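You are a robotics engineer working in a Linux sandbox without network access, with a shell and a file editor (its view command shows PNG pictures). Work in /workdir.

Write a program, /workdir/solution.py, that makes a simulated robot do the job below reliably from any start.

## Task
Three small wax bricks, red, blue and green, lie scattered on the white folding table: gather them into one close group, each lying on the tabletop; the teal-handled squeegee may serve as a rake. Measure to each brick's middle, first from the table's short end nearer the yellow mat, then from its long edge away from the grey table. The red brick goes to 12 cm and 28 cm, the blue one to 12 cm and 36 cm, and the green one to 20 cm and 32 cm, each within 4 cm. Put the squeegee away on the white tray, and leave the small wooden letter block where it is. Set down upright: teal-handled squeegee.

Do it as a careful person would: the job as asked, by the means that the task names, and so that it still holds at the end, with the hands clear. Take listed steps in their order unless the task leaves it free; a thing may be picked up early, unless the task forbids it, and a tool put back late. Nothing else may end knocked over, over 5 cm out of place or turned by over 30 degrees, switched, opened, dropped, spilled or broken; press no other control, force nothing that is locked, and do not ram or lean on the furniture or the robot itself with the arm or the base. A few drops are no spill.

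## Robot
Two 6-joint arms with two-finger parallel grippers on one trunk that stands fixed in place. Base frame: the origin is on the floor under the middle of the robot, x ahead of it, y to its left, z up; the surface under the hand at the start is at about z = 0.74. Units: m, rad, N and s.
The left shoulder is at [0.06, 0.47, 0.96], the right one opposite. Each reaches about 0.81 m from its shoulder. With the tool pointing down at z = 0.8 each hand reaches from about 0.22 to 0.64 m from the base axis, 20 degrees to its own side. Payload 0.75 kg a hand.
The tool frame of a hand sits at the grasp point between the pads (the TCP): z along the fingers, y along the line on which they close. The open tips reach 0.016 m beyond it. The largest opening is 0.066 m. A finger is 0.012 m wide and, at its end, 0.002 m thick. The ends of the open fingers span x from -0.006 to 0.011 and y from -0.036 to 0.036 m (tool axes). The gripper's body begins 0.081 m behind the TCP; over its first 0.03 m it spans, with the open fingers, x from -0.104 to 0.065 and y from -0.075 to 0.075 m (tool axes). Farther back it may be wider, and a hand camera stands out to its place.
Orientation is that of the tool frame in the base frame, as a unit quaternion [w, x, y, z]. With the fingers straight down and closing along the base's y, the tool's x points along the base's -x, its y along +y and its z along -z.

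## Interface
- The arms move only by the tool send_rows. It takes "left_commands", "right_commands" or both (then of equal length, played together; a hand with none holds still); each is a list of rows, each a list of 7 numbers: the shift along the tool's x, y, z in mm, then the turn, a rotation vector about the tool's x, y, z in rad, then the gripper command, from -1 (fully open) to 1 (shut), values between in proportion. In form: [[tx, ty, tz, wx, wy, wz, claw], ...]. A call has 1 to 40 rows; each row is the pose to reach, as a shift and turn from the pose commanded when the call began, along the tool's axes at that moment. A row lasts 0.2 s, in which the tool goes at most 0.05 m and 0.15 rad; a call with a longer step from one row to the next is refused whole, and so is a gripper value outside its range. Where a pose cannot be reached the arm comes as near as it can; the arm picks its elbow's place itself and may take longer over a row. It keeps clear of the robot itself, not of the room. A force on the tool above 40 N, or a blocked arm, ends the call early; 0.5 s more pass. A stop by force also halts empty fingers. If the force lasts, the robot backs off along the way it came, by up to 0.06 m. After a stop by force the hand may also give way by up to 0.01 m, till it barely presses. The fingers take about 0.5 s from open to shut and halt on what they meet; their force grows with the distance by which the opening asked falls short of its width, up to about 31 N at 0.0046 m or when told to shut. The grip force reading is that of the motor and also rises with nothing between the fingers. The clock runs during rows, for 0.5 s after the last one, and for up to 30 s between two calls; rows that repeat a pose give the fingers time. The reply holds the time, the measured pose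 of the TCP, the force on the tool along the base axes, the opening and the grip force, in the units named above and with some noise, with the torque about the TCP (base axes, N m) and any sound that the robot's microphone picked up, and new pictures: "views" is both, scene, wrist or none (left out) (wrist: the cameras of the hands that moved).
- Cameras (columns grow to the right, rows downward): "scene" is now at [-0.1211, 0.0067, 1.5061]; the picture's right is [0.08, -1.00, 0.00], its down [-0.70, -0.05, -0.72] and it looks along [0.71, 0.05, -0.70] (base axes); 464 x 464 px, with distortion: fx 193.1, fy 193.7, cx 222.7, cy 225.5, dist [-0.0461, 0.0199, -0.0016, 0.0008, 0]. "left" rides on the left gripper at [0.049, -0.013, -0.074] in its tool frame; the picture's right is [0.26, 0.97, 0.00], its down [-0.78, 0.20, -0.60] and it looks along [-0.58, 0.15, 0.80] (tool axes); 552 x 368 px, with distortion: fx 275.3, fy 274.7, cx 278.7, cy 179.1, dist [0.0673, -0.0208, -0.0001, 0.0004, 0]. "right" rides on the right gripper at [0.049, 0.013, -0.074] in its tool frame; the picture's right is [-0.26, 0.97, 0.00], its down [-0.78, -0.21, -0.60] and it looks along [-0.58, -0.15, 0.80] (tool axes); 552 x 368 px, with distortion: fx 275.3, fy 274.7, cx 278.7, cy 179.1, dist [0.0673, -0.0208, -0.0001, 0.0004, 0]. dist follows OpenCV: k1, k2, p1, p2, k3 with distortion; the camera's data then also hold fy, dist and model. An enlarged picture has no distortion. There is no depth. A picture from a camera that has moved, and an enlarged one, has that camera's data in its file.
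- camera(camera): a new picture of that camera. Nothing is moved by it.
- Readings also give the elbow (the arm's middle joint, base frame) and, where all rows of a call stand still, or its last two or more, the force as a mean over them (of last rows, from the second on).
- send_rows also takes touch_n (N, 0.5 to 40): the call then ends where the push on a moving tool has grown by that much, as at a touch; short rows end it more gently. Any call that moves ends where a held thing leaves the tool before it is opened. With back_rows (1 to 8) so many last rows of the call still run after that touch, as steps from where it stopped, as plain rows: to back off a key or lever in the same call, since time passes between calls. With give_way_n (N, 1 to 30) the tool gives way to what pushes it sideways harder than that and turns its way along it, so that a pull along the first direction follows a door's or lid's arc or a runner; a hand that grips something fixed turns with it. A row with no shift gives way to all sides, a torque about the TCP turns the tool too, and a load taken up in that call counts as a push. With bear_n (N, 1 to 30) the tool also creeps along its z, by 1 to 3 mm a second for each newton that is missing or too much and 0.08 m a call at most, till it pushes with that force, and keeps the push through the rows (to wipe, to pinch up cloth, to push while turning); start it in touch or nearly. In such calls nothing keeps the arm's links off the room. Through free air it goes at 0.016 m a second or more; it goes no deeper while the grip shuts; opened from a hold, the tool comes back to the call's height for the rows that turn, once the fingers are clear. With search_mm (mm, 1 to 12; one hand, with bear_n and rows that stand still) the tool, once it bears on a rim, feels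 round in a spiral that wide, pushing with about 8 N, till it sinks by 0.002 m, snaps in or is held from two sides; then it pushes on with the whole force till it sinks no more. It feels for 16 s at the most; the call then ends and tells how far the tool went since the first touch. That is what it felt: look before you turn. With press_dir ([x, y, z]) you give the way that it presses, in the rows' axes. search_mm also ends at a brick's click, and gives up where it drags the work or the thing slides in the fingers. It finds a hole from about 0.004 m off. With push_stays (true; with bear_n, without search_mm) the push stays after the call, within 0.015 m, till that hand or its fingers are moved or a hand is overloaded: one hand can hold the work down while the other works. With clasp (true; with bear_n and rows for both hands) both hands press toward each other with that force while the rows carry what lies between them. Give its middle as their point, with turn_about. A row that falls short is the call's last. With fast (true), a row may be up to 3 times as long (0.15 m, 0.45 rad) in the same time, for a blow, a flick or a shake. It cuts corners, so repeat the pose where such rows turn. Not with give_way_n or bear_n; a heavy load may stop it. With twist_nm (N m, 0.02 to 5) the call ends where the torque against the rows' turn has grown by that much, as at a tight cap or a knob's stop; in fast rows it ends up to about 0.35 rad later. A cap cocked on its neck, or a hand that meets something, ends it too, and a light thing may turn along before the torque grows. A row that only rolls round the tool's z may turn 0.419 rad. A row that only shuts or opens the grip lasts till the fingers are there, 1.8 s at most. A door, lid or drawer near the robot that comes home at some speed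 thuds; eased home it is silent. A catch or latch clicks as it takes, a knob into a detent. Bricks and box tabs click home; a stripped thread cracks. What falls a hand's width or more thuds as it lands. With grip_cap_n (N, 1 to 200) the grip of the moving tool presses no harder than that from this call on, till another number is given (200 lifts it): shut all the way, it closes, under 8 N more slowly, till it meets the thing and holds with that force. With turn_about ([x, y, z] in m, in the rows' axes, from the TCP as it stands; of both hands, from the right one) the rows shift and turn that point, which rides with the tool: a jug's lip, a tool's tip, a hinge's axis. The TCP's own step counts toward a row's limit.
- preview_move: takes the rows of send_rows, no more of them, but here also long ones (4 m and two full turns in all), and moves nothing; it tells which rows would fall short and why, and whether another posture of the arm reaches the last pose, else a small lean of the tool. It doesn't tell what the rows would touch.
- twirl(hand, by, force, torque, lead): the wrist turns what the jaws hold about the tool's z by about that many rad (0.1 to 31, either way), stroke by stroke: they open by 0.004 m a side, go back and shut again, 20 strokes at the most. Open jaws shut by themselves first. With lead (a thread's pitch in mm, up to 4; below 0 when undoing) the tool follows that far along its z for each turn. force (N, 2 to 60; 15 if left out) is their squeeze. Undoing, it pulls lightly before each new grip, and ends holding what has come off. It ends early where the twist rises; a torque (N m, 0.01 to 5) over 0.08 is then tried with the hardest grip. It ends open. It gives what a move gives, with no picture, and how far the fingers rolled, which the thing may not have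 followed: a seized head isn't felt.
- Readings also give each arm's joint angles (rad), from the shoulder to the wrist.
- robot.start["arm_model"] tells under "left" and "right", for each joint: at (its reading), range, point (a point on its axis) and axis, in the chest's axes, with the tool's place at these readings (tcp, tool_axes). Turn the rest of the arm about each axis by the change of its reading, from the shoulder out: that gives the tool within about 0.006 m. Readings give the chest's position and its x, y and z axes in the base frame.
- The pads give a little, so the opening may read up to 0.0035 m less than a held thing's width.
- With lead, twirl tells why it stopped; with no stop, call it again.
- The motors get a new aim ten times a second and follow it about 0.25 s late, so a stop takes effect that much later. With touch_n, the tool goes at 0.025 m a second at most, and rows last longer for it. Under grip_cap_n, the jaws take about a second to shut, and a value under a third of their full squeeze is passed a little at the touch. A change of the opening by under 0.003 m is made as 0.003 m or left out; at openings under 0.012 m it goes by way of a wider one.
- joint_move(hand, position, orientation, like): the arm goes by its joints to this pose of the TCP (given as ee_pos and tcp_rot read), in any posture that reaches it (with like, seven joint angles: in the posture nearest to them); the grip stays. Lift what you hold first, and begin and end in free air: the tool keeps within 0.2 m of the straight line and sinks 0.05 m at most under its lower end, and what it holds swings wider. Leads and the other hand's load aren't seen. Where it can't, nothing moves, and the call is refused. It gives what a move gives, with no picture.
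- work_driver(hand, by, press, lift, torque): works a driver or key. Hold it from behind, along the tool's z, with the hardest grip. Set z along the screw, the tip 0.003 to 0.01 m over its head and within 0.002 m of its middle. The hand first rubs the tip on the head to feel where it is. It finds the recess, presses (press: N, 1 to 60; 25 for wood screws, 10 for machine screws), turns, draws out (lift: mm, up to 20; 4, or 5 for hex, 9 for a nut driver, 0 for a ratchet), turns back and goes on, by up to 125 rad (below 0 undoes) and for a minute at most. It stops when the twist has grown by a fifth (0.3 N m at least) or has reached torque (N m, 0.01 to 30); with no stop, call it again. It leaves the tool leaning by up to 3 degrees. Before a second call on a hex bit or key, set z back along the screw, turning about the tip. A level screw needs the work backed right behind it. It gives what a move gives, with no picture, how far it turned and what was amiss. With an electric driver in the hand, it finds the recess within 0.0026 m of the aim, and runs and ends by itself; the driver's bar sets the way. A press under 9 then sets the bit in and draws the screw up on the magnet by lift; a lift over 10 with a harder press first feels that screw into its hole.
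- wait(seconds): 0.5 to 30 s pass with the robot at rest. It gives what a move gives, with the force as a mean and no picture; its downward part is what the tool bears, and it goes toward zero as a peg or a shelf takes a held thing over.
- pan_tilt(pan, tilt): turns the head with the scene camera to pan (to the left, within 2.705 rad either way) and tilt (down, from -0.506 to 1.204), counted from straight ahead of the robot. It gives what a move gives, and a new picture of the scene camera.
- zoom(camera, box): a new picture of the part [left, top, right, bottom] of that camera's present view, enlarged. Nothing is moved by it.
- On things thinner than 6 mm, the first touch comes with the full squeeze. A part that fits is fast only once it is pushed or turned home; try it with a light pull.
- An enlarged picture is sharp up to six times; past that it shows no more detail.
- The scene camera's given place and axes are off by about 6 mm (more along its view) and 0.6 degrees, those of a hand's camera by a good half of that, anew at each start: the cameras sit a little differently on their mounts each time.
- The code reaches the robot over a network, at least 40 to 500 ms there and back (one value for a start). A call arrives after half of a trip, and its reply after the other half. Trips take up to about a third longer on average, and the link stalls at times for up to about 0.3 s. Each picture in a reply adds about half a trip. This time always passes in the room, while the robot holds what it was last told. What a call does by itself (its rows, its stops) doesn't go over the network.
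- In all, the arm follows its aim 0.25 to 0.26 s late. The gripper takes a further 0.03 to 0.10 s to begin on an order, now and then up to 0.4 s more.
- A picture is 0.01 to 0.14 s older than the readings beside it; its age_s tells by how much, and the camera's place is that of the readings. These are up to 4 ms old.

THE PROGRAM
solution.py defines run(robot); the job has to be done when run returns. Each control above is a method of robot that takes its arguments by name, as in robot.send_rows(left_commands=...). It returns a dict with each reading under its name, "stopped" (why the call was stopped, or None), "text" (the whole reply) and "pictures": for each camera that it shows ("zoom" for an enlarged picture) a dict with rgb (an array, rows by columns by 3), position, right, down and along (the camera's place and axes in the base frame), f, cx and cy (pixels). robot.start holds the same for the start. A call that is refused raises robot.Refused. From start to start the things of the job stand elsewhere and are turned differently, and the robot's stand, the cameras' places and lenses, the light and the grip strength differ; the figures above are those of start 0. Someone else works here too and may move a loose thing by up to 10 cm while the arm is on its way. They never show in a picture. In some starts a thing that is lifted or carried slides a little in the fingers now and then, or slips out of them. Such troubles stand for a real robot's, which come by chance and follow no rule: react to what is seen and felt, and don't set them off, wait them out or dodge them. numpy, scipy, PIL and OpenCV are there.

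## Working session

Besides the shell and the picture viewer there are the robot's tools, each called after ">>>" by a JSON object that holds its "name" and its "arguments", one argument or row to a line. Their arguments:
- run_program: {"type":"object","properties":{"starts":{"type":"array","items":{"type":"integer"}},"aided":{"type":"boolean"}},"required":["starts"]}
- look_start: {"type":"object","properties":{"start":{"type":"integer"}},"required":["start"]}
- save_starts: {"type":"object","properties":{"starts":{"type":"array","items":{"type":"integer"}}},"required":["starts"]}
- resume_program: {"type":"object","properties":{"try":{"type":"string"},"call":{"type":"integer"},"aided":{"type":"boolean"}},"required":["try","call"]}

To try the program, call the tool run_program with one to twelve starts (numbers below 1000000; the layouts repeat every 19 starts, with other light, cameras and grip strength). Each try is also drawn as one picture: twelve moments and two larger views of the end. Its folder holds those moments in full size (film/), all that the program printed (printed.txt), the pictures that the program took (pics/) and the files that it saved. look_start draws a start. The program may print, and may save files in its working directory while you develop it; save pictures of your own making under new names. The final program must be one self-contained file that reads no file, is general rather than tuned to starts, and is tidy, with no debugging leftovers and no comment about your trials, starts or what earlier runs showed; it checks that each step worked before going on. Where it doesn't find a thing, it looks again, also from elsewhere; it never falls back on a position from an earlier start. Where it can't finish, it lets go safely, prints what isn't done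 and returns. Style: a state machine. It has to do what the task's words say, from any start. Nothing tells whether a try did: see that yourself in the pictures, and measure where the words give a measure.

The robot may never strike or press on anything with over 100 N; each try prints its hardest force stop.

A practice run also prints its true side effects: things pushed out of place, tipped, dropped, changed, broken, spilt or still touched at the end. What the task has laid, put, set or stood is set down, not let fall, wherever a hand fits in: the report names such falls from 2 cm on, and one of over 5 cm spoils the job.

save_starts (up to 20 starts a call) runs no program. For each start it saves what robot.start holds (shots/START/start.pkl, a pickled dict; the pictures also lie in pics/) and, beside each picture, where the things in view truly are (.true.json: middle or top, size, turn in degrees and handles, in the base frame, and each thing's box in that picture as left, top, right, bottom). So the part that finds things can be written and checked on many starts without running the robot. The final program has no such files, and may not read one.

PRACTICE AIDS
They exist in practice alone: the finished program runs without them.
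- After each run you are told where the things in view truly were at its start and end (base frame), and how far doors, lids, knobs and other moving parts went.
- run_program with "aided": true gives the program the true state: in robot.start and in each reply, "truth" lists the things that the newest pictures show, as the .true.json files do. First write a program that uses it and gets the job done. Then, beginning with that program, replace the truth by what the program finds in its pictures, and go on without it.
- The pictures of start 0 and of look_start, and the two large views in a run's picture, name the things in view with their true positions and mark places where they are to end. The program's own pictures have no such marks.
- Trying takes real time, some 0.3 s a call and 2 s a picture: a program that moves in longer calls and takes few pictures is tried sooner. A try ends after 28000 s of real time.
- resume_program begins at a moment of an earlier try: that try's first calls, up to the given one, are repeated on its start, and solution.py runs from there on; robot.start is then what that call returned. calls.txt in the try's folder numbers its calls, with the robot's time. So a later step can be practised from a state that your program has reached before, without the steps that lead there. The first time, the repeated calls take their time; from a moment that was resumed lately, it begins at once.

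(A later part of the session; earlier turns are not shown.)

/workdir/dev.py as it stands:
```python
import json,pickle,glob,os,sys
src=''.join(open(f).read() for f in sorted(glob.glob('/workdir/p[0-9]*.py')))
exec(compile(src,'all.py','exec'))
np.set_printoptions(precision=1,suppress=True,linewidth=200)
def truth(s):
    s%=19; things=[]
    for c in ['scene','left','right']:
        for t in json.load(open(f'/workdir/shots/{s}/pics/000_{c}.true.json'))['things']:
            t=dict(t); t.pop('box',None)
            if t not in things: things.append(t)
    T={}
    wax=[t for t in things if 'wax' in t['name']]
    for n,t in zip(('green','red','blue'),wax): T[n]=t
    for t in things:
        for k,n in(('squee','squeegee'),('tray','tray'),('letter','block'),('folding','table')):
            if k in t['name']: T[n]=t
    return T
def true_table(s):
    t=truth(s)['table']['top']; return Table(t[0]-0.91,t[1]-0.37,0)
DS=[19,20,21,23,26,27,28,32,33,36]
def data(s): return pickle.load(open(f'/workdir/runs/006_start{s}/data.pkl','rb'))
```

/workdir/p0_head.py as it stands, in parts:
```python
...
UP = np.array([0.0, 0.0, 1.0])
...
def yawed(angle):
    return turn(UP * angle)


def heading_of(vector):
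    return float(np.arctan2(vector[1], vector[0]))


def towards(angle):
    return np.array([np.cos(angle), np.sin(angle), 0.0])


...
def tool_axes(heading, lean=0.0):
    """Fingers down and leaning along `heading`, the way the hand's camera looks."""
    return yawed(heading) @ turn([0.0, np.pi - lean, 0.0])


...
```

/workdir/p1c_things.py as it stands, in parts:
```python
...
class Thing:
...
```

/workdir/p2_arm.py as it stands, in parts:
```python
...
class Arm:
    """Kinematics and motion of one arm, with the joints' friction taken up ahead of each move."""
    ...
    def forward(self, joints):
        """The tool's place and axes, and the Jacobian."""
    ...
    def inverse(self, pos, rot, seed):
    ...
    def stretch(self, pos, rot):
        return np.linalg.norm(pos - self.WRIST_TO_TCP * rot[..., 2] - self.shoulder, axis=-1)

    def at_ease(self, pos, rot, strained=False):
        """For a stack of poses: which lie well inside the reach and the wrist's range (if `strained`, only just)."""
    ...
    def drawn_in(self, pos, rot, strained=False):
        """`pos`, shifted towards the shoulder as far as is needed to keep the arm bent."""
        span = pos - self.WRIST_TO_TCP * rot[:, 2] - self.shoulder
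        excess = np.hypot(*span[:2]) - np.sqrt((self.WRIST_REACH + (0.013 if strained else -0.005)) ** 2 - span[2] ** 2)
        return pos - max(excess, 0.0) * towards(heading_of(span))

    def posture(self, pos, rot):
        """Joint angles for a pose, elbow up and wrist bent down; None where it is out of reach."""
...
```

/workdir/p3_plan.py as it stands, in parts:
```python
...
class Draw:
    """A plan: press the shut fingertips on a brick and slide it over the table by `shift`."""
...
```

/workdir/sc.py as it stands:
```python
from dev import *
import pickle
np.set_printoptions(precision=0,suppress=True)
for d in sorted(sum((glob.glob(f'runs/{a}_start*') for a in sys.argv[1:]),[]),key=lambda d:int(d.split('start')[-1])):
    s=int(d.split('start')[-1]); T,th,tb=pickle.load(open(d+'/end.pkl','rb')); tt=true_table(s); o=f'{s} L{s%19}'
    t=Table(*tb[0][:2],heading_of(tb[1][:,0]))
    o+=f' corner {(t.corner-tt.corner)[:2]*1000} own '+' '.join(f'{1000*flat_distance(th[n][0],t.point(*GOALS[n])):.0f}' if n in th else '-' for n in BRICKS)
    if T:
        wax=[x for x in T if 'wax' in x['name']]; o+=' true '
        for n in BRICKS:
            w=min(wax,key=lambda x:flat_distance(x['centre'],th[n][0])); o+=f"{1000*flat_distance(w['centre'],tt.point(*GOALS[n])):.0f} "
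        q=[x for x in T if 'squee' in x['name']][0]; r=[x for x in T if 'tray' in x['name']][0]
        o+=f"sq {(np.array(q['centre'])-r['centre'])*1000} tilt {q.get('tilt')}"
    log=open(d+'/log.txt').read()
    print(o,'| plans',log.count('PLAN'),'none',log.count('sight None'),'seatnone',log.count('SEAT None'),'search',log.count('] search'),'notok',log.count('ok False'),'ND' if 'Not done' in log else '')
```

>>> {"name": "run_program", "arguments": {
  "starts": [57,58,59,60,61,62,63,64,65,66],
  "aided": true
}}

```text
start 57: the program ran to its end; ended at 295 s after 208 calls; force stops 1, the hardest at 48 N; side effects: none; picture: runs/013_start57/film.png
truly, at the start (base frame, m): encaustic wax cake middle [0.565, 0.02, 0.749], turned -35.0 degrees; white folding table top [1.09, -0.05, 0.74], turned 180.0 degrees; encaustic wax cake middle [0.505, -0.299, 0.749], turned -147.0 degrees; encaustic wax cake middle [0.626, 0.146, 0.749], turned 74.0 degrees; teal-handled squeegee middle [0.387, -0.364, 0.775], turned -168.0 degrees; gesso tray middle [0.385, 0.244, 0.749], turned -24.0 degrees; paint jar lid middle [0.569, 0.388, 0.9], turned 114.0 degrees; paint jar middle [0.569, 0.388, 0.865], turned 114.0 degrees; paint jar lid middle [0.477, 0.455, 0.9], turned 114.0 degrees; paint jar lid middle [0.57, 0.388, 0.817], turned 105.0 degrees; paint jar middle [0.477, 0.455, 0.865], turned 114.0 degrees; wood type letter A middle [0.673, -0.23, 0.751], turned 180.0 degrees; paint jar lid middle [0.478, 0.455, 0.817], turned 105.0 degrees; paint jar middle [0.57, 0.388, 0.782], turned 105.0 degrees
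truly, at the end (base frame, m): encaustic wax cake middle [0.386, -0.097, 0.749], turned -54.0 degrees; white folding table top [1.09, -0.05, 0.74], turned 180.0 degrees; encaustic wax cake middle [0.302, -0.141, 0.749], turned 177.0 degrees; encaustic wax cake middle [0.291, -0.068, 0.749], turned -3.0 degrees; teal-handled squeegee middle [0.384, 0.242, 0.787], turned 63.0 degrees; gesso tray middle [0.385, 0.244, 0.749], turned -24.0 degrees; paint jar lid middle [0.477, 0.455, 0.9], turned 114.0 degrees; paint jar middle [0.477, 0.455, 0.865], turned 114.0 degrees; paint jar lid middle [0.478, 0.455, 0.817], turned 105.0 degrees; paint jar lid middle [0.569, 0.388, 0.9], turned 114.0 degrees; paint jar middle [0.478, 0.455, 0.782], turned 105.0 degrees; paint jar lid middle [0.42, 0.65, 0.809], turned 160.0 degrees; paint jar lid middle [0.602, 0.502, 0.9], turned 114.0 degrees; paint jar middle [0.569, 0.388, 0.865], turned 114.0 degrees; paint jar middle [0.602, 0.502, 0.865], turned 114.0 degrees; paint jar middle [0.42, 0.65, 0.778], turned 160.0 degrees
attempts {'red': 1, 'blue': 1, 'green': 1, 'squeegee': 2}    #35 STOPPED stopped in row 1 (right hand): the force on the tool passed

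start 58: the program ran to its end; ended at 262 s after 226 calls; force stops 0; side effects: none; picture: runs/013_start58/film.png
truly, at the start (base frame, m): encaustic wax cake middle [0.589, 0.079, 0.749], turned 56.0 degrees; white folding table top [1.04, 0.05, 0.74], turned 180.0 degrees; encaustic wax cake middle [0.602, -0.242, 0.749], turned -164.0 degrees; encaustic wax cake middle [0.588, 0.256, 0.749], turned -50.0 degrees; teal-handled squeegee middle [0.515, -0.156, 0.775], turned 11.0 degrees; gesso tray middle [0.436, 0.255, 0.749], turned 75.0 degrees; paint jar lid middle [0.519, 0.488, 0.9], turned 114.0 degrees; paint jar middle [0.519, 0.488, 0.865], turned 114.0 degrees; paint jar lid middle [0.52, 0.488, 0.817], turned 105.0 degrees; wood type letter A middle [0.722, -0.13, 0.751], turned 180.0 degrees; paint jar middle [0.52, 0.488, 0.782], turned 105.0 degrees; paint jar lid middle [0.427, 0.555, 0.9], turned 114.0 degrees; paint jar middle [0.427, 0.555, 0.865], turned 114.0 degrees; paint jar lid middle [0.428, 0.555, 0.817], turned 105.0 degrees; paint jar middle [0.428, 0.555, 0.782], turned 105.0 degrees
truly, at the end (base frame, m): encaustic wax cake middle [0.333, 0.001, 0.749], turned 29.0 degrees; white folding table top [1.04, 0.05, 0.74], turned 180.0 degrees; encaustic wax cake middle [0.251, -0.036, 0.749], turned -107.0 degrees; encaustic wax cake middle [0.244, 0.058, 0.749], turned 108.0 degrees; teal-handled squeegee middle [0.439, 0.255, 0.787], turned -159.0 degrees; gesso tray middle [0.437, 0.255, 0.749], turned 75.0 degrees; paint jar lid middle [0.427, 0.555, 0.9], turned 114.0 degrees; paint jar middle [0.427, 0.555, 0.865], turned 114.0 degrees; paint jar lid middle [0.519, 0.488, 0.9], turned 114.0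 degrees; paint jar lid middle [0.428, 0.555, 0.817], turned 105.0 degrees; paint jar middle [0.519, 0.488, 0.865], turned 114.0 degrees; paint jar lid middle [0.52, 0.488, 0.817], turned 105.0 degrees; paint jar middle [0.428, 0.555, 0.782], turned 105.0 degrees; paint jar lid middle [0.552, 0.602, 0.9], turned 114.0 degrees; paint jar middle [0.552, 0.602, 0.865], turned 114.0 degrees; paint jar middle [0.52, 0.488, 0.782], turned 105.0 degrees
attempts {'red': 2, 'blue': 1, 'green': 2, 'squeegee': 2}

start 59: the program ran to its end; ended at 271 s after 178 calls; force stops 0; side effects: none; picture: runs/013_start59/film.png
truly, at the start (base frame, m): encaustic wax cake middle [0.637, -0.149, 0.749], turned -169.0 degrees; white folding table top [1.19, -0.1, 0.74], turned 180.0 degrees; encaustic wax cake middle [0.675, -0.321, 0.749], turned -102.0 degrees; encaustic wax cake middle [0.586, 0.079, 0.749], turned -62.0 degrees; teal-handled squeegee middle [0.496, -0.374, 0.775], turned 138.0 degrees; gesso tray middle [0.348, 0.151, 0.749], turned 173.0 degrees; wood type letter A middle [0.68, -0.241, 0.751], turned 180.0 degrees
truly, at the end (base frame, m): encaustic wax cake middle [0.488, -0.158, 0.749], turned -162.0 degrees; white folding table top [1.19, -0.1, 0.74], turned 180.0 degrees; encaustic wax cake middle [0.399, -0.195, 0.749], turned -76.0 degrees; encaustic wax cake middle [0.412, -0.1, 0.749], turned -86.0 degrees; teal-handled squeegee middle [0.35, 0.153, 0.787], turned -128.0 degrees; gesso tray middle [0.348, 0.151, 0.749], turned 173.0 degrees; paint jar lid middle [0.577, 0.405, 0.9], turned 114.0 degrees; paint jar middle [0.577, 0.405, 0.865], turned 114.0 degrees; paint jar lid middle [0.52, 0.6, 0.809], turned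 160.0 degrees; paint jar lid middle [0.578, 0.405, 0.817], turned 105.0 degrees; paint jar middle [0.52, 0.6, 0.778], turned 160.0 degrees; paint jar middle [0.578, 0.405, 0.782], turned 105.0 degrees; paint jar lid middle [0.669, 0.338, 0.9], turned 114.0 degrees; paint jar lid middle [0.702, 0.452, 0.9], turned 114.0 degrees; flat paint brush middle [0.32, 0.74, 0.745], turned -177.0 degrees; fluid paint bottle lid middle [0.62, 0.67, 0.847], turned -170.0 degrees
attempts {'red': 1, 'blue': 1, 'green': 1, 'squeegee': 2}

start 60: the program ran to its end; ended at 247 s after 208 calls; force stops 0; side effects: none; picture: runs/013_start60/film.png
truly, at the start (base frame, m): encaustic wax cake middle [0.668, -0.18, 0.749], turned 68.0 degrees; white folding table top [1.19, -0.1, 0.74], turned 180.0 degrees; encaustic wax cake middle [0.568, -0.353, 0.749], turned -152.0 degrees; encaustic wax cake middle [0.385, -0.019, 0.749], turned -161.0 degrees; teal-handled squeegee middle [0.44, -0.361, 0.775], turned -72.0 degrees; gesso tray middle [0.405, 0.174, 0.749], turned 170.0 degrees; wood type letter A middle [0.636, -0.28, 0.751], turned 180.0 degrees; paint jar lid middle [0.577, 0.405, 0.9], turned 114.0 degrees; paint jar middle [0.577, 0.405, 0.865], turned 114.0 degrees; paint jar middle [0.669, 0.338, 0.865], turned 114.0 degrees; paint jar lid middle [0.578, 0.405, 0.817], turned 105.0 degrees
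truly, at the end (base frame, m): encaustic wax cake middle [0.498, -0.154, 0.749], turned 80.0 degrees; white folding table top [1.19, -0.1, 0.74], turned 180.0 degrees; encaustic wax cake middle [0.403, -0.191, 0.749], turned -179.0 degrees; encaustic wax cake middle [0.398, -0.111, 0.749], turned -180.0 degrees; teal-handled squeegee middle [0.407, 0.172, 0.787], turned -63.0 degrees; gesso tray middle [0.406, 0.174, 0.749], turned 170.0 degrees; paint jar lid middle [0.577, 0.405, 0.9], turned 114.0 degrees; paint jar middle [0.577, 0.405, 0.865], turned 114.0 degrees; paint jar lid middle [0.52, 0.6, 0.809], turned 160.0 degrees; paint jar lid middle [0.578, 0.405, 0.817], turned 105.0 degrees; paint jar middle [0.52, 0.6, 0.778], turned 160.0 degrees; paint jar middle [0.578, 0.405, 0.782], turned 105.0 degrees; paint jar lid middle [0.669, 0.338, 0.9], turned 114.0 degrees; paint jar lid middle [0.702, 0.452, 0.9], turned 114.0 degrees; flat paint brush middle [0.32, 0.74, 0.745], turned -177.0 degrees; paint jar middle [0.669, 0.338, 0.865], turned 114.0 degrees
attempts {'red': 2, 'blue': 1, 'green': 1, 'squeegee': 2}

start 61: the program ran to its end; ended at 430 s after 290 calls; force stops 0; side effects: none; picture: runs/013_start61/film.png
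truly, at the start (base frame, m): encaustic wax cake middle [0.595, -0.059, 0.749], turned 73.0 degrees; white folding table top [1.19, 0.1, 0.74], turned -180.0 degrees; encaustic wax cake middle [0.53, -0.153, 0.749], turned 166.0 degrees; encaustic wax cake middle [0.68, 0.16, 0.749], turned -68.0 degrees; teal-handled squeegee middle [0.393, -0.217, 0.775], turned 84.0 degrees; gesso tray middle [0.419, 0.294, 0.749], turned -144.0 degrees
truly, at the end (base frame, m): encaustic wax cake middle [0.48, 0.044, 0.749], turned 88.0 degrees; white folding table top [1.19, 0.1, 0.74], turned -180.0 degrees; encaustic wax cake middle [0.396, 0.012, 0.749], turned 179.0 degrees; encaustic wax cake middle [0.738, 0.128, 0.749], turned -67.0 degrees; teal-handled squeegee middle [0.423, 0.293, 0.787], turned 157.0 degrees; gesso tray middle [0.419, 0.294, 0.749], turned -144.0 degrees; paint jar lid middle [0.577, 0.605, 0.9], turned 114.0 degrees; paint jar middle [0.577, 0.605, 0.865], turned 114.0 degrees; paint jar lid middle [0.578, 0.605, 0.817], turned 105.0 degrees; paint jar lid middle [0.669, 0.538, 0.9], turned 114.0 degrees; paint jar middle [0.578, 0.605, 0.782], turned 105.0 degrees; paint jar middle [0.669, 0.538, 0.865], turned 114.0 degrees; paint jar lid middle [0.67, 0.538, 0.817], turned 105.0 degrees; paint jar middle [0.67, 0.538, 0.782], turned 105.0 degrees; paint jar lid middle [0.702, 0.652, 0.9], turned 114.0 degrees; paint jar lid middle [0.52, 0.8, 0.809], turned 160.0 degrees
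attempts {'red': 1, 'blue': 10, 'green': 2, 'squeegee': 2} Not done: the blue is not in its place.

start 62: the program ran to its end; ended at 207 s after 190 calls; force stops 0; side effects: none; picture: runs/013_start62/film.png
truly, at the start (base frame, m): encaustic wax cake middle [0.656, -0.238, 0.749], turned 180.0 degrees; white folding table top [1.19, -0.1, 0.74], turned 180.0 degrees; encaustic wax cake middle [0.575, -0.216, 0.749], turned 161.0 degrees; encaustic wax cake middle [0.581, -0.073, 0.749], turned -85.0 degrees; teal-handled squeegee middle [0.375, -0.282, 0.775], turned 8.0 degrees; gesso tray middle [0.449, 0.102, 0.749], turned 97.0 degrees; wood type letter A middle [0.68, -0.321, 0.751], turned 180.0 degrees
truly, at the end (base frame, m): encaustic wax cake middle [0.479, -0.16, 0.749], turned -164.0 degrees; white folding table top [1.19, -0.1, 0.74], turned 180.0 degrees; encaustic wax cake middle [0.406, -0.184, 0.749], turned 44.0 degrees; encaustic wax cake middle [0.4, -0.103, 0.749], turned -74.0 degrees; teal-handled squeegee middle [0.452, 0.102, 0.787], turned 40.0 degrees; gesso tray middle [0.451, 0.101, 0.749], turned 97.0 degrees; paint jar lid middle [0.577, 0.405, 0.9], turned 114.0 degrees; paint jar middle [0.577, 0.405, 0.865], turned 114.0 degrees; paint jar lid middle [0.52, 0.6, 0.809], turned 160.0 degrees; paint jar lid middle [0.578, 0.405, 0.817], turned 105.0 degrees; paint jar middle [0.52, 0.6, 0.778], turned 160.0 degrees; paint jar middle [0.578, 0.405, 0.782], turned 105.0 degrees; paint jar lid middle [0.669, 0.338, 0.9], turned 114.0 degrees; flat paint brush middle [0.32, 0.74, 0.745], turned -177.0 degrees; paint jar lid middle [0.702, 0.452, 0.9], turned 114.0 degrees; paint jar middle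 [0.669, 0.338, 0.865], turned 114.0 degrees
attempts {'red': 1, 'blue': 1, 'green': 1, 'squeegee': 2}

start 63: the program ran to its end; ended at 249 s after 201 calls; force stops 0; side effects: none; picture: runs/013_start63/film.png
truly, at the start (base frame, m): encaustic wax cake middle [0.542, -0.174, 0.749], turned 177.0 degrees; white folding table top [1.14, -0.1, 0.74], turned -180.0 degrees; encaustic wax cake middle [0.542, -0.319, 0.749], turned 16.0 degrees; encaustic wax cake middle [0.614, 0.114, 0.749], turned 65.0 degrees; teal-handled squeegee middle [0.414, -0.394, 0.775], turned 122.0 degrees; gesso tray middle [0.357, 0.123, 0.749], turned 83.0 degrees; paint jar lid middle [0.619, 0.338, 0.9], turned 114.0 degrees; paint jar lid middle [0.527, 0.405, 0.9], turned 114.0 degrees; paint jar middle [0.619, 0.338, 0.865], turned 114.0 degrees; paint jar middle [0.527, 0.405, 0.865], turned 114.0 degrees; paint jar lid middle [0.62, 0.338, 0.817], turned 105.0 degrees; paint jar lid middle [0.528, 0.405, 0.817], turned 105.0 degrees
truly, at the end (base frame, m): encaustic wax cake middle [0.425, -0.154, 0.749], turned 85.0 degrees; white folding table top [1.14, -0.1, 0.74], turned -180.0 degrees; encaustic wax cake middle [0.343, -0.192, 0.749], turned -5.0 degrees; encaustic wax cake middle [0.349, -0.109, 0.749], turned 5.0 degrees; teal-handled squeegee middle [0.357, 0.125, 0.787], turned 143.0 degrees; gesso tray middle [0.357, 0.123, 0.749], turned 83.0 degrees; paint jar lid middle [0.527, 0.405, 0.9], turned 114.0 degrees; paint jar middle [0.527, 0.405, 0.865], turned 114.0 degrees; paint jar lid middle [0.47, 0.6, 0.809], turned 160.0 degrees; paint jar lid middle [0.528, 0.405, 0.817], turned 105.0 degrees; paint jar middle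 [0.47, 0.6, 0.778], turned 160.0 degrees; paint jar middle [0.528, 0.405, 0.782], turned 105.0 degrees; paint jar lid middle [0.619, 0.338, 0.9], turned 114.0 degrees; paint jar lid middle [0.652, 0.452, 0.9], turned 114.0 degrees; paint jar middle [0.619, 0.338, 0.865], turned 114.0 degrees; paint jar middle [0.652, 0.452, 0.865], turned 114.0 degrees
attempts {'red': 1, 'blue': 1, 'green': 1, 'squeegee': 2}

start 64: the program ran to its end; ended at 202 s after 188 calls; force stops 0; side effects: none; picture: runs/013_start64/film.png
truly, at the start (base frame, m): encaustic wax cake middle [0.691, -0.217, 0.749], turned 31.0 degrees; white folding table top [1.14, -0.15, 0.74], turned -180.0 degrees; encaustic wax cake middle [0.513, -0.461, 0.749], turned -74.0 degrees; encaustic wax cake middle [0.486, -0.052, 0.749], turned -125.0 degrees; teal-handled squeegee middle [0.297, -0.359, 0.775], turned -24.0 degrees; gesso tray middle [0.362, 0.144, 0.749], turned -6.0 degrees; wood type letter A middle [0.63, -0.309, 0.751], turned -180.0 degrees
truly, at the end (base frame, m): encaustic wax cake middle [0.428, -0.209, 0.749], turned 44.0 degrees; white folding table top [1.14, -0.15, 0.74], turned -180.0 degrees; encaustic wax cake middle [0.341, -0.234, 0.749], turned -86.0 degrees; encaustic wax cake middle [0.345, -0.149, 0.749], turned -121.0 degrees; teal-handled squeegee middle [0.365, 0.144, 0.787], turned 51.0 degrees; gesso tray middle [0.362, 0.144, 0.749], turned -6.0 degrees; paint jar lid middle [0.527, 0.355, 0.9], turned 114.0 degrees; paint jar lid middle [0.47, 0.55, 0.809], turned 160.0 degrees; paint jar middle [0.527, 0.355, 0.865], turned 114.0 degrees; paint jar middle [0.47, 0.55, 0.778], turned 160.0 degrees; paint jar lid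 middle [0.528, 0.355, 0.817], turned 105.0 degrees; fluid paint bottle lid middle [0.57, 0.62, 0.847], turned -170.0 degrees; paint jar middle [0.528, 0.355, 0.782], turned 105.0 degrees; paint jar lid middle [0.652, 0.402, 0.9], turned 114.0 degrees; paint jar lid middle [0.619, 0.288, 0.9], turned 114.0 degrees; flat paint brush middle [0.27, 0.69, 0.745], turned -177.0 degrees
attempts {'red': 1, 'blue': 1, 'green': 1, 'squeegee': 2}

start 65: the program ran to its end; ended at 201 s after 178 calls; force stops 0; side effects: none; picture: runs/013_start65/film.png
truly, at the start (base frame, m): encaustic wax cake middle [0.683, -0.183, 0.749], turned -133.0 degrees; white folding table top [1.09, -0.1, 0.74], turned 180.0 degrees; encaustic wax cake middle [0.55, -0.209, 0.749], turned 176.0 degrees; encaustic wax cake middle [0.632, 0.116, 0.749], turned -100.0 degrees; teal-handled squeegee middle [0.399, -0.279, 0.775], turned -75.0 degrees; gesso tray middle [0.4, 0.068, 0.749], turned 3.0 degrees; paint jar lid middle [0.569, 0.338, 0.9], turned 114.0 degrees; paint jar lid middle [0.477, 0.405, 0.9], turned 114.0 degrees; paint jar middle [0.569, 0.338, 0.865], turned 114.0 degrees; paint jar middle [0.477, 0.405, 0.865], turned 114.0 degrees; paint jar lid middle [0.57, 0.338, 0.817], turned 105.0 degrees; wood type letter A middle [0.707, -0.28, 0.751], turned 180.0 degrees; paint jar lid middle [0.478, 0.405, 0.817], turned 105.0 degrees; paint jar middle [0.57, 0.338, 0.782], turned 105.0 degrees; paint jar middle [0.478, 0.405, 0.782], turned 105.0 degrees
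truly, at the end (base frame, m): encaustic wax cake middle [0.389, -0.149, 0.749], turned -112.0 degrees; white folding table top [1.09, -0.1, 0.74], turned 180.0 degrees; encaustic wax cake middle [0.299, -0.195, 0.749], turned 90.0 degrees; encaustic wax cake middle [0.301, -0.119, 0.749], turned -159.0 degrees; teal-handled squeegee middle [0.399, 0.069, 0.787], turned 60.0 degrees; gesso tray middle [0.401, 0.07, 0.749], turned 3.0 degrees; paint jar lid middle [0.477, 0.405, 0.9], turned 114.0 degrees; paint jar middle [0.477, 0.405, 0.865], turned 114.0 degrees; paint jar lid middle [0.478, 0.405, 0.817], turned 105.0 degrees; paint jar lid middle [0.42, 0.6, 0.809], turned 160.0 degrees; paint jar middle [0.478, 0.405, 0.782], turned 105.0 degrees; paint jar lid middle [0.569, 0.338, 0.9], turned 114.0 degrees; paint jar lid middle [0.602, 0.452, 0.9], turned 114.0 degrees; paint jar middle [0.42, 0.6, 0.778], turned 160.0 degrees; paint jar middle [0.569, 0.338, 0.865], turned 114.0 degrees; paint jar middle [0.602, 0.452, 0.865], turned 114.0 degrees
attempts {'red': 1, 'blue': 2, 'green': 1, 'squeegee': 1}

start 66: the program ran to its end; ended at 284 s after 253 calls; force stops 0; side effects: none; picture: runs/013_start66/film.png
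truly, at the start (base frame, m): encaustic wax cake middle [0.637, -0.081, 0.749], turned 95.0 degrees; white folding table top [1.24, -0.05, 0.74], turned -180.0 degrees; encaustic wax cake middle [0.461, -0.326, 0.749], turned -159.0 degrees; encaustic wax cake middle [0.659, 0.107, 0.749], turned -64.0 degrees; teal-handled squeegee middle [0.447, -0.214, 0.775], turned 174.0 degrees; gesso tray middle [0.396, 0.161, 0.749], turned 21.0 degrees; wood type letter A middle [0.73, -0.277, 0.751], turned -180.0 degrees; paint jar lid middle [0.627, 0.455, 0.9], turned 114.0 degrees; paint jar lid middle [0.719, 0.388, 0.9], turned 114.0 degrees; paint jar middle [0.627, 0.455, 0.865], turned 114.0 degrees; paint jar middle [0.719, 0.388, 0.865], turned 114.0 degrees; paint jar lid middle [0.628, 0.455, 0.817], turned 105.0 degrees
truly, at the end (base frame, m): encaustic wax cake middle [0.547, -0.107, 0.749], turned 97.0 degrees; white folding table top [1.24, -0.05, 0.74], turned -180.0 degrees; encaustic wax cake middle [0.449, -0.138, 0.749], turned -175.0 degrees; encaustic wax cake middle [0.448, -0.064, 0.749], turned -92.0 degrees; teal-handled squeegee middle [0.396, 0.158, 0.787], turned 142.0 degrees; gesso tray middle [0.397, 0.161, 0.749], turned 21.0 degrees; paint jar lid middle [0.627, 0.455, 0.9], turned 114.0 degrees; paint jar middle [0.627, 0.455, 0.865], turned 114.0 degrees; paint jar lid middle [0.628, 0.455, 0.817], turned 105.0 degrees; paint jar lid middle [0.57, 0.65, 0.809], turned 160.0 degrees; paint jar middle [0.628, 0.455, 0.782], turned 105.0 degrees; paint jar middle [0.57, 0.65, 0.778], turned 160.0 degrees; paint jar lid middle [0.719, 0.388, 0.9], turned 114.0 degrees; paint jar middle [0.719, 0.388, 0.865], turned 114.0 degrees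; flat paint brush middle [0.37, 0.79, 0.745], turned -177.0 degrees; paint jar lid middle [0.752, 0.502, 0.9], turned 114.0 degrees
attempts {'red': 1, 'blue': 3, 'green': 1, 'squeegee': 3}     #139 SLID 39 grip [-8.364  5.116 48.911]
```

```bash
cd /workdir && python3 sc.py 013
```

```text
57 L0 corner [-4.  0.] own 5 10 10 true 2 12 7 sq [-1. -2. 38.] tilt 0 | plans 5 none 0 seatnone 0 search 0 notok 0 
58 L1 corner [-5. -1.] own 6 18 7 true 4 19 3 sq [ 2.  0. 38.] tilt 0 | plans 7 none 1 seatnone 0 search 0 notok 0 
59 L2 corner [ 2. -5.] own 5 17 13 true 5 16 11 sq [ 2.  2. 38.] tilt 0 | plans 5 none 0 seatnone 0 search 0 notok 0 
60 L3 corner [-4. -4.] own 6 1 20 true 3 2 18 sq [ 1. -2. 38.] tilt 0 | plans 6 none 1 seatnone 0 search 0 notok 0 
61 L4 corner [-5.  6.] own 3 345 6 true 4 340 6 sq [ 4. -1. 38.] tilt 0 | plans 15 none 1 seatnone 0 search 0 notok 15 ND
62 L5 corner [-1. -6.] own 11 8 9 true 8 7 10 sq [ 1.  1. 38.] tilt 0 | plans 5 none 0 seatnone 0 search 0 notok 0 
63 L6 corner [-3. -6.] own 3 6 4 true 7 1 6 sq [ 0.  2. 38.] tilt 0 | plans 5 none 0 seatnone 0 search 0 notok 0 
64 L7 corner [ -9. -12.] own 8 13 9 true 11 12 9 sq [ 3.  0. 38.] tilt 0 | plans 5 none 0 seatnone 0 search 0 notok 0 
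65 L8 corner [ 4. -9.] own 7 11 14 true 5 9 9 sq [-2. -1. 38.] tilt 0 | plans 5 none 0 seatnone 0 search 0 notok 0 
66 L9 corner [ 7. -3.] own 2 3 20 true 3 4 18 sq [-1. -3. 38.] tilt 0 | plans 8 none 0 seatnone 0 search 0 notok 0 
```

```bash
cd /workdir && grep -n -m1 -B3 -A42 "PLAN draw left" runs/013_start61/log.txt | cut -c1-170; grep -B8 -A8 STOPPED runs/013_start57/log.txt | cut -c1-200
```

```text
48-      green [ 0.592 -0.052  0.749] hd 164 tilt 0.0 mis 0.18
49-      squeegee [ 0.389 -0.213  0.775] hd 84 tilt 0.0 mis 0.10
50-[51s #35] choose
51:   PLAN draw left lean 42 cost 4.9 blue [0.677 0.169 0.749] hd 21 tilt 0.0 mis 0.15 [-0.284 -0.065  0.   ]
52-[51s #35] touch
53-      #36 move left [0.543 0.235 0.96 ] ok True err [-1.  -0.1  0.4] str 0.573 F [-24.2, 11.3, -5.3] op 0.0661
54-      #37 move left [0.621 0.197 0.844] ok True err [ 0.5 -1.4 -0.4] str 0.491 F [4.2, -1.8, 6.1] op 0.0661
55-    #39 sight blue [0.681 0.163 0.749] hd 23 tilt 1.9 mis 0.02 off [ 3.551 -5.942 -0.253] up [0.324 1.917]
56-      #40 move left [0.653 0.177 0.811] ok True err [ 0.5 -0.8  1.1] str 0.523 F [-18.8, 9.6, 5.4] op 0.0661
57-    #41 sight None 
58-[61s #41] survey
59-      #42 move left [0.635 0.185 0.883] ok True err [-1.8 -0.9 -5.6] str 0.507 F [18.8, -9.5, -6.1] op 0.0661
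60-      #43 move left [0.54 0.23 0.96] ok True err [ 1.8 -0.3  3.3] str 0.573 F [-25.9, 10.9, -7.5] op 0.0661
61-      #44 move left [0.34 0.47 1.02] ok True err [-0.6  0.7 -2.1] str 0.382 F [13.2, -1.5, 1.8] op 0.0661
62-      tray [0.413 0.304 0.749] hd 126 tilt 0.0 mis -1.35
63-      block [ 0.753 -0.073  0.751] hd 90 tilt 0.0 mis 0.19
64-      red [0.391 0.019 0.749] hd 90 tilt 0.0 mis 0.11
65-      blue [0.736 0.137 0.749] hd 23 tilt 0.0 mis 0.14
66-      green [ 0.592 -0.052  0.749] hd 164 tilt 0.0 mis 0.18
67-      squeegee [ 0.389 -0.213  0.775] hd 84 tilt 0.0 mis 0.09
68-[68s #45] choose
69-   PLAN draw left lean 56 cost 10.0 blue [0.736 0.137 0.749] hd 23 tilt 0.0 mis 0.14 [-0.342 -0.033  0.   ]
70-[68s #45] touch
71-      #46 move left [0.541 0.232 0.96 ] ok True err [2.5 3.8 0.4] str 0.573 F [-24.4, 11.9, -6.6] op 0.0661
72-      #46 move left [0.662 0.173 0.826] ok False err [-118.4   63.5  134. ] str 0.506 F [-24.4, 11.9, -6.6] op 0.0661
73-      #46 move left [0.662 0.173 0.826] ok False err [-118.4   63.5  134. ] str 0.506 F [-24.4, 11.9, -6.6] op 0.0661
74-      #46 move left [0.662 0.173 0.826] ok False err [-118.4   63.5  134. ] str 0.506 F [-24.4, 11.9, -6.6] op 0.0661
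75-[72s #46] survey
76-      #47 move left [0.34 0.47 1.02] ok True err [-1.7 -2.2 -3.5] str 0.382 F [13.1, 0.0, 1.1] op 0.0661
77-      tray [0.414 0.302 0.749] hd 126 tilt 0.0 mis -1.35
78-      block [ 0.753 -0.073  0.751] hd 90 tilt 0.0 mis 0.19
79-      red [0.391 0.019 0.749] hd 89 tilt 0.0 mis 0.11
80-      blue [0.736 0.137 0.749] hd 22 tilt 0.0 mis 0.14
81-      green [ 0.592 -0.052  0.749] hd 164 tilt 0.0 mis 0.17
82-      squeegee [ 0.389 -0.213  0.775] hd 84 tilt 0.0 mis 0.10
83-[74s #48] choose
84-   PLAN draw left lean 56 cost 11.2 blue [0.736 0.137 0.749] hd 22 tilt 0.0 mis 0.14 [-0.342 -0.033  0.   ]
85-[74s #48] touch
86-      #49 move left [0.552 0.256 0.96 ] ok True err [ 0.8  3.  -0.8] str 0.573 F [-24.8, 11.1, -6.7] op 0.0661
87-      #51 move left [0.671 0.204 0.826] ok True err [-0.3 -1.3  0.9] str 0.522 F [3.7, -0.1, 4.6] op 0.0661
88-    #53 sight blue [0.745 0.137 0.747] hd 25 tilt 1.3 mis 0.03 off [ 9.613  0.34  -1.543] up [0.687 1.066]
89-      #54 move left [0.707 0.173 0.802] ok True err [-0.4 -0.5 -0.7] str 0.568 F [-22.3, 7.9, 7.1] op 0.0661
90-    #55 sight blue [0.743 0.136 0.749] hd 26 tilt 1.3 mis 0.03 off [-2.293 -1.098  1.519] up [0.288 1.261]
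91-      #56 move left [0.722 0.149 0.786] ok False err [-13.7  24.5  15.1] str 0.591 F [-23.6, 7.5, 7.4] op 0.0
92-[90s #56] survey
93-      #57 move left [0.693 0.192 0.868] ok True err [-2.6 -0.  -5.7] str 0.547 F [21.5, -7.0, -9.2] op 0.0
      #28 move right [ 0.3   -0.146  0.764] ok True err [-0.6  0.8  2.3] str 0.403 F [0.5, -1.0, 6.5] op 0.0429
      #29 move right [ 0.3   -0.146  0.761] ok True err [-0.7  0.7  2.4] str 0.403 F [0.3, 0.0, 5.5] op 0.0429
      #30 move right [ 0.3   -0.146  0.758] ok True err [-0.5  0.6  1.7] str 0.403 F [0.6, -0.8, 5.4] op 0.0429
      #31 move right [ 0.3   -0.146  0.755] ok True err [-0.6  0.4  2. ] str 0.403 F [-0.8, -0.7, 4.9] op 0.0429
      #32 move right [ 0.3   -0.146  0.752] ok True err [-0.6  0.2  4. ] str 0.403 F [-5.7, -9.5, 9.0] op 0.0429
      #33 move right [ 0.3   -0.146  0.749] ok True err [0.8 2.9 6.6] str 0.403 F [-4.2, -6.2, 10.5] op 0.0429
      #34 move right [ 0.3   -0.146  0.746] ok True err [1.4 4.1 9.1] str 0.403 F [-9.3, -13.1, 17.8] op 0.0429
[50s #34] let_go
   #35 STOPPED stopped in row 1 (right hand): the force on the tool passed its limit at 48 N (the readings are from after the stop); the commanded pose is now the measured one
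      #36 move right [ 0.295 -0.141  0.763] ok True err [-0.1 -2.4 -2.9] str 0.404 F [2.4, 5.2, -10.2] op 0.0657
[53s #36] survey
      #37 move right [ 0.295 -0.143  0.841] ok True err [-0.4  0.2 -0.1] str 0.411 F [-2.3, -2.4, -10.1] op 0.0657
      #38 move right [ 0.294 -0.143  0.96 ] ok True err [-1.3 -0.4 -1.9] str 0.449 F [-1.4, -0.7, -9.8] op 0.0657
      #40 move right [ 0.34 -0.47  1.02] ok True err [-0.3  0.5  2.8] str 0.382 F [-11.9, 1.3, -8.3] op 0.0657
      tray [0.385 0.246 0.749] hd 66 tilt 0.0 mis -1.23
      block [ 0.673 -0.231  0.752] hd 90 tilt 0.0 mis 0.11
      red [ 0.302 -0.141  0.749] hd 87 tilt 0.0 mis 0.10
```

```bash
cd /workdir && cat evplan.py | head -40; cat > t6.py <<'EOF'
from dev import *
import pickle
np.set_printoptions(precision=3,suppress=True)
class R: start=pickle.load(open('runs/013_start61/start.pkl','rb'))
arm=Arm(R,'left'); print(arm.limits.T)
th=Thing('blue',np.array([0.743,0.136,0.749]),yawed(.45))
for sw in (0,-0.4,0.4):
  for lean in (50,52,54,56,58,60):
    rot=tool_axes(heading_of(th.pos-arm.shoulder)+sw,np.radians(lean)); pos=th.pos+0.009*UP-rot@Draw.EDGE+0.01*UP
    p=arm.drawn_in(pos,rot,True); seed=np.array([0,1,.5,0,.5,0.]); 
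    j=arm.posture(p,rot)
    print(sw,lean,'drawn',round(1000*np.linalg.norm(p-pos)),arm.at_ease(p[None],rot[None],True),j)
EOF
python3 t6.py; grep -c "" runs/013_start61/log.txt; grep -E "ok False|PLAN" runs/013_start61/log.txt | cut -c1-120 | sed -n 5,40p
```

```text
exec(open('dev.py').read())
import time
class R: pass
def world(s):
    T=truth(s); th={}
    for n,t in T.items():
        if n=='table': continue
        th[n]=Thing(n,np.array(t['centre']),yawed(np.radians(t['yaw']+(0 if n=='squeegee' else 90))))
    r=R(); r.start=pickle.load(open(f'shots/{s}/start.pkl','rb'))
    return Planner([Arm(r,'left'),Arm(r,'right')],true_table(s),th)
def simulate(P):
    o=''
    for n in BRICKS+('squeegee',):
        o+=f' |{n[0]}:'
        for k in range(5):
            p=P.next_move(n)
            if p is None: o+=' NONE'; break
            if isinstance(p,Draw):
                rot=p.tool(p.thing.pos[None])[1][0]
                o+=f' d{p.arm.side[0]}{np.degrees(np.arccos(-rot[2,2])):.0f}/{np.linalg.norm(p.shift)*100:.0f}[{p.cost:.1f}]'
                P.things[n]=Thing(n,p.thing.pos+p.shift,p.thing.rot)
            else:
                a=p.grip.tool(p.thing.pos,p.thing.rot); b=p.grip.tool(p.target.pos,p.target.rot); rt=P.route(p.grip,a,b,1)
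                L=rt and sum(flat_distance(x[0],y[0]) for x,y in zip(rt,rt[1:]))-flat_distance(a[0],b[0])
                o+=f' {p.arm.side[0].upper()}{np.degrees(p.grip.lean):.0f}[{p.cost:.1f}]'+(f'^{(rt[0][0][2]-a[0][2])*100:.0f}'+(f'+{L*100:.0f}' if L>.005 else '') if rt else '^NOROUTE')
                P.things[n]=p.target
            e=flat_distance(P.things[n].pos,P.goal(n))
            if e<0.025:
                o+=f'(off{e*1000:.0f})' if e>.001 else ''; break
    return o
if __name__=='__main__':
  for s in range(19):
    P=world(s); t0=time.time(); print(f'{s:2d}',simulate(P),f'{time.time()-t0:.0f}s')
[[-3.054 -1.815  0.035 -3.054 -1.833 -3.054]
 [ 3.054  1.222  3.107  3.054  2.199  3.054]]
0 50 drawn 13 [False] None
0 52 drawn 8 [False] None
0 54 drawn 4 [False] None
0 56 drawn 0 [False] None
0 58 drawn 0 [False] None
0 60 drawn 0 [False] None
-0.4 50 drawn 28 [False] None
-0.4 52 drawn 24 [False] None
-0.4 54 drawn 21 [False] None
-0.4 56 drawn 17 [False] None
-0.4 58 drawn 14 [False] None
-0.4 60 drawn 11 [False] None
0.4 50 drawn 28 [False] None
0.4 52 drawn 24 [False] None
0.4 54 drawn 21 [False] None
0.4 56 drawn 17 [False] None
0.4 58 drawn 14 [False] None
0.4 60 drawn 11 [False] None
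431
      #46 move left [0.662 0.173 0.826] ok False err [-118.4   63.5  134. ] str 0.506 F [-24.4, 11.9, -6.6] op 0.0661
      #46 move left [0.662 0.173 0.826] ok False err [-118.4   63.5  134. ] str 0.506 F [-24.4, 11.9, -6.6] op 0.0661
   PLAN draw left lean 56 cost 11.2 blue [0.736 0.137 0.749] hd 22 tilt 0.0 mis 0.14 [-0.342 -0.033  0.   ]
      #56 move left [0.722 0.149 0.786] ok False err [-13.7  24.5  15.1] str 0.591 F [-23.6, 7.5, 7.4] op 0.0
   PLAN draw left lean 56 cost 11.1 blue [0.736 0.137 0.749] hd 22 tilt 0.0 mis 0.16 [-0.342 -0.033  0.   ]
      #69 move left [0.716 0.137 0.78 ] ok False err [-30.4   1.8  14.7] str 0.591 F [-12.2, 9.1, 7.2] op 0.0
   PLAN draw left lean 56 cost 12.0 blue [0.736 0.137 0.749] hd 21 tilt 0.0 mis 0.17 [-0.342 -0.033  0.   ]
      #75 move left [0.662 0.173 0.826] ok False err [-123.4   63.9  133.7] str 0.506 F [-23.5, 12.6, -6.9] op 0.0661
      #75 move left [0.662 0.173 0.826] ok False err [-123.4   63.9  133.7] str 0.506 F [-23.5, 12.6, -6.9] op 0.0661
      #75 move left [0.662 0.173 0.826] ok False err [-123.4   63.9  133.7] str 0.506 F [-23.5, 12.6, -6.9] op 0.0661
   PLAN draw left lean 56 cost 13.2 blue [0.736 0.137 0.749] hd 22 tilt 0.0 mis 0.14 [-0.342 -0.033  0.   ]
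      #85 move left [0.722 0.148 0.786] ok False err [-15.9  24.1  14.6] str 0.591 F [-9.1, 2.9, 4.4] op 0.0
   PLAN draw left lean 56 cost 13.2 blue [0.736 0.137 0.749] hd 23 tilt 0.0 mis 0.14 [-0.342 -0.033  0.   ]
      #97 move left [0.716 0.137 0.78 ] ok False err [-29.6  -0.5  15.1] str 0.591 F [-12.4, 10.0, 8.1] op 0.0
   PLAN draw left lean 56 cost 14.0 blue [0.736 0.137 0.749] hd 22 tilt 0.0 mis 0.15 [-0.342 -0.033  0.   ]
      #103 move left [0.662 0.173 0.826] ok False err [-120.5   62.2  132.1] str 0.506 F [-24.7, 11.9, -6.6] op 0.0661
      #103 move left [0.662 0.173 0.826] ok False err [-120.5   62.2  132.1] str 0.506 F [-24.7, 11.9, -6.6] op 0.0661
      #103 move left [0.662 0.173 0.826] ok False err [-120.5   62.2  132.1] str 0.506 F [-24.7, 11.9, -6.6] op 0.0661
   PLAN draw left lean 56 cost 15.2 blue [0.736 0.137 0.749] hd 23 tilt 0.0 mis 0.14 [-0.342 -0.033  0.   ]
      #114 move left [0.722 0.149 0.786] ok False err [-14.3  21.4  15.9] str 0.591 F [-24.3, 5.9, 7.7] op 0.0
   PLAN draw left lean 56 cost 15.1 blue [0.736 0.137 0.749] hd 21 tilt 0.0 mis 0.15 [-0.342 -0.033  0.   ]
      #126 move left [0.716 0.137 0.78 ] ok False err [-29.    0.3  17.1] str 0.591 F [-8.4, 5.0, 6.4] op 0.0
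   PLAN draw right lean 40 cost 3.3 green [ 0.592 -0.052  0.749] hd 164 tilt 0.0 mis 0.18 [-0.118  0.109  0.   ]
   PLAN carry left lean 25 cost 0.7 final True green [0.497 0.036 0.749] hd -5 tilt 0.0 mis 0.00 -> green [0.474 0.057 0
   PLAN carry right lean 12 cost 10.2 final False squeegee [ 0.389 -0.213  0.775] hd 84 tilt 0.0 mis 0.00 -> squeegee [ 
   PLAN carry left lean 12 cost 4.4 final True squeegee [ 0.376 -0.044  0.775] hd -20 tilt 0.1 mis 0.00 -> squeegee [0.4
```

```bash
cd /workdir && cat >> t6.py <<'EOF'
print(arm.zero, arm.axes.round(2), arm.points.round(3), arm.tcp_zero)
import dev
inv=arm.inverse
def spy(p,r,s):
    j=inv(p,r,s); print('   seed',s,'->',j,np.linalg.norm(arm.forward(j)[0]-p)); return j
arm.inverse=spy
for lean in (50,56,60):
    rot=tool_axes(heading_of(th.pos-arm.shoulder),np.radians(lean)); pos=th.pos+0.009*UP-rot@Draw.EDGE+0.01*UP
    arm.posture(arm.drawn_in(pos,rot,True),rot)
EOF
python3 t6.py | tail -17
```

```text
0.4 56 drawn 17 [False] None
0.4 58 drawn 14 [False] None
0.4 60 drawn 11 [False] None
[0.774 0.406 1.376 0.001 1.373 0.771] [[ 0.    0.   -1.  ]
 [ 0.7   0.72  0.  ]
 [ 0.7   0.72  0.  ]
 [-0.7   0.68  0.21]
 [ 0.7   0.72 -0.  ]
 [ 0.01 -0.01  1.  ]] [[0.06  0.47  0.912]
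 [0.06  0.47  0.96 ]
 [0.184 0.349 1.212]
 [0.324 0.212 1.17 ]
 [0.394 0.144 1.149]
 [0.393 0.145 1.044]] [0.392 0.146 0.95 ]
   seed [0.455 0.406 1.376 0.001 1.373 0.051] -> [ 0.455  1.233  0.636 -0.     0.401 -0.001] 2.5304450616044226e-07
   seed [0.455 0.406 1.376 0.001 1.373 0.064] -> [ 0.455  1.261  0.64  -0.     0.265 -0.001] 4.167467160709844e-06
   seed [0.455 0.406 1.376 0.001 1.373 0.074] -> [ 0.455  1.235  0.736 -0.     0.124 -0.   ] 1.3303095481826762e-07
```

```bash
cd /workdir && cat > t6.py <<'EOF'
from dev import *
import pickle
np.set_printoptions(precision=3,suppress=True)
class R: start=pickle.load(open('runs/013_start61/start.pkl','rb'))
arm=Arm(R,'left')
for lean in (0,20,35,44,50,54,56,58,60):
    o=f'{lean}: '
    for lim in (1.172,1.2,1.222):
        best=None
        for r in np.arange(0.5,0.8,0.001):
            rot=tool_axes(-0.4,np.radians(lean)); tip=np.r_[(arm.shoulder+r*towards(-0.4))[:2],0.758]; pos=tip-rot@Draw.EDGE
            if arm.stretch(pos,rot)>0.6: break
            j=arm.inverse(pos,rot,np.array([0.4,0.9,1,0,0.8,0]))
            if j[1]>lim: break
            span=pos-0.2*rot[:,2]-arm.shoulder; st=np.linalg.norm(span)
            best=f'r {r:.3f} str {st:.3f} j4 {j[4]:.2f} up {np.arcsin(span[2]/st)+np.arccos(st/arm.ARM_LENGTH):.3f} | '
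        o+=best or ''
    print(o)
EOF
python3 t6.py
```

```text
0: r 0.584 str 0.595 j4 1.41 up 0.213 | r 0.587 str 0.598 j4 1.43 up 0.184 | r 0.588 str 0.599 j4 1.45 up 0.174 | 
20: r 0.657 str 0.593 j4 1.03 up 0.212 | r 0.660 str 0.596 j4 1.05 up 0.185 | r 0.662 str 0.598 j4 1.07 up 0.166 | 
35: r 0.703 str 0.588 j4 0.69 up 0.210 | r 0.707 str 0.592 j4 0.72 up 0.180 | r 0.709 str 0.594 j4 0.73 up 0.164 | 
44: r 0.724 str 0.583 j4 0.46 up 0.208 | r 0.728 str 0.587 j4 0.49 up 0.184 | r 0.731 str 0.590 j4 0.51 up 0.163 | 
50: r 0.734 str 0.578 j4 0.30 up 0.209 | r 0.739 str 0.583 j4 0.33 up 0.181 | r 0.742 str 0.586 j4 0.35 up 0.163 | 
54: r 0.739 str 0.575 j4 0.19 up 0.208 | r 0.744 str 0.580 j4 0.22 up 0.182 | r 0.748 str 0.583 j4 0.24 up 0.160 | 
56: r 0.740 str 0.572 j4 0.13 up 0.212 | r 0.746 str 0.578 j4 0.16 up 0.182 | r 0.750 str 0.582 j4 0.18 up 0.161 | 
58: r 0.742 str 0.570 j4 0.07 up 0.209 | r 0.747 str 0.575 j4 0.10 up 0.185 | r 0.752 str 0.580 j4 0.13 up 0.159 | 
60: r 0.742 str 0.567 j4 0.01 up 0.212 | r 0.749 str 0.574 j4 0.05 up 0.180 | r 0.753 str 0.578 j4 0.07 up 0.160 | 
```

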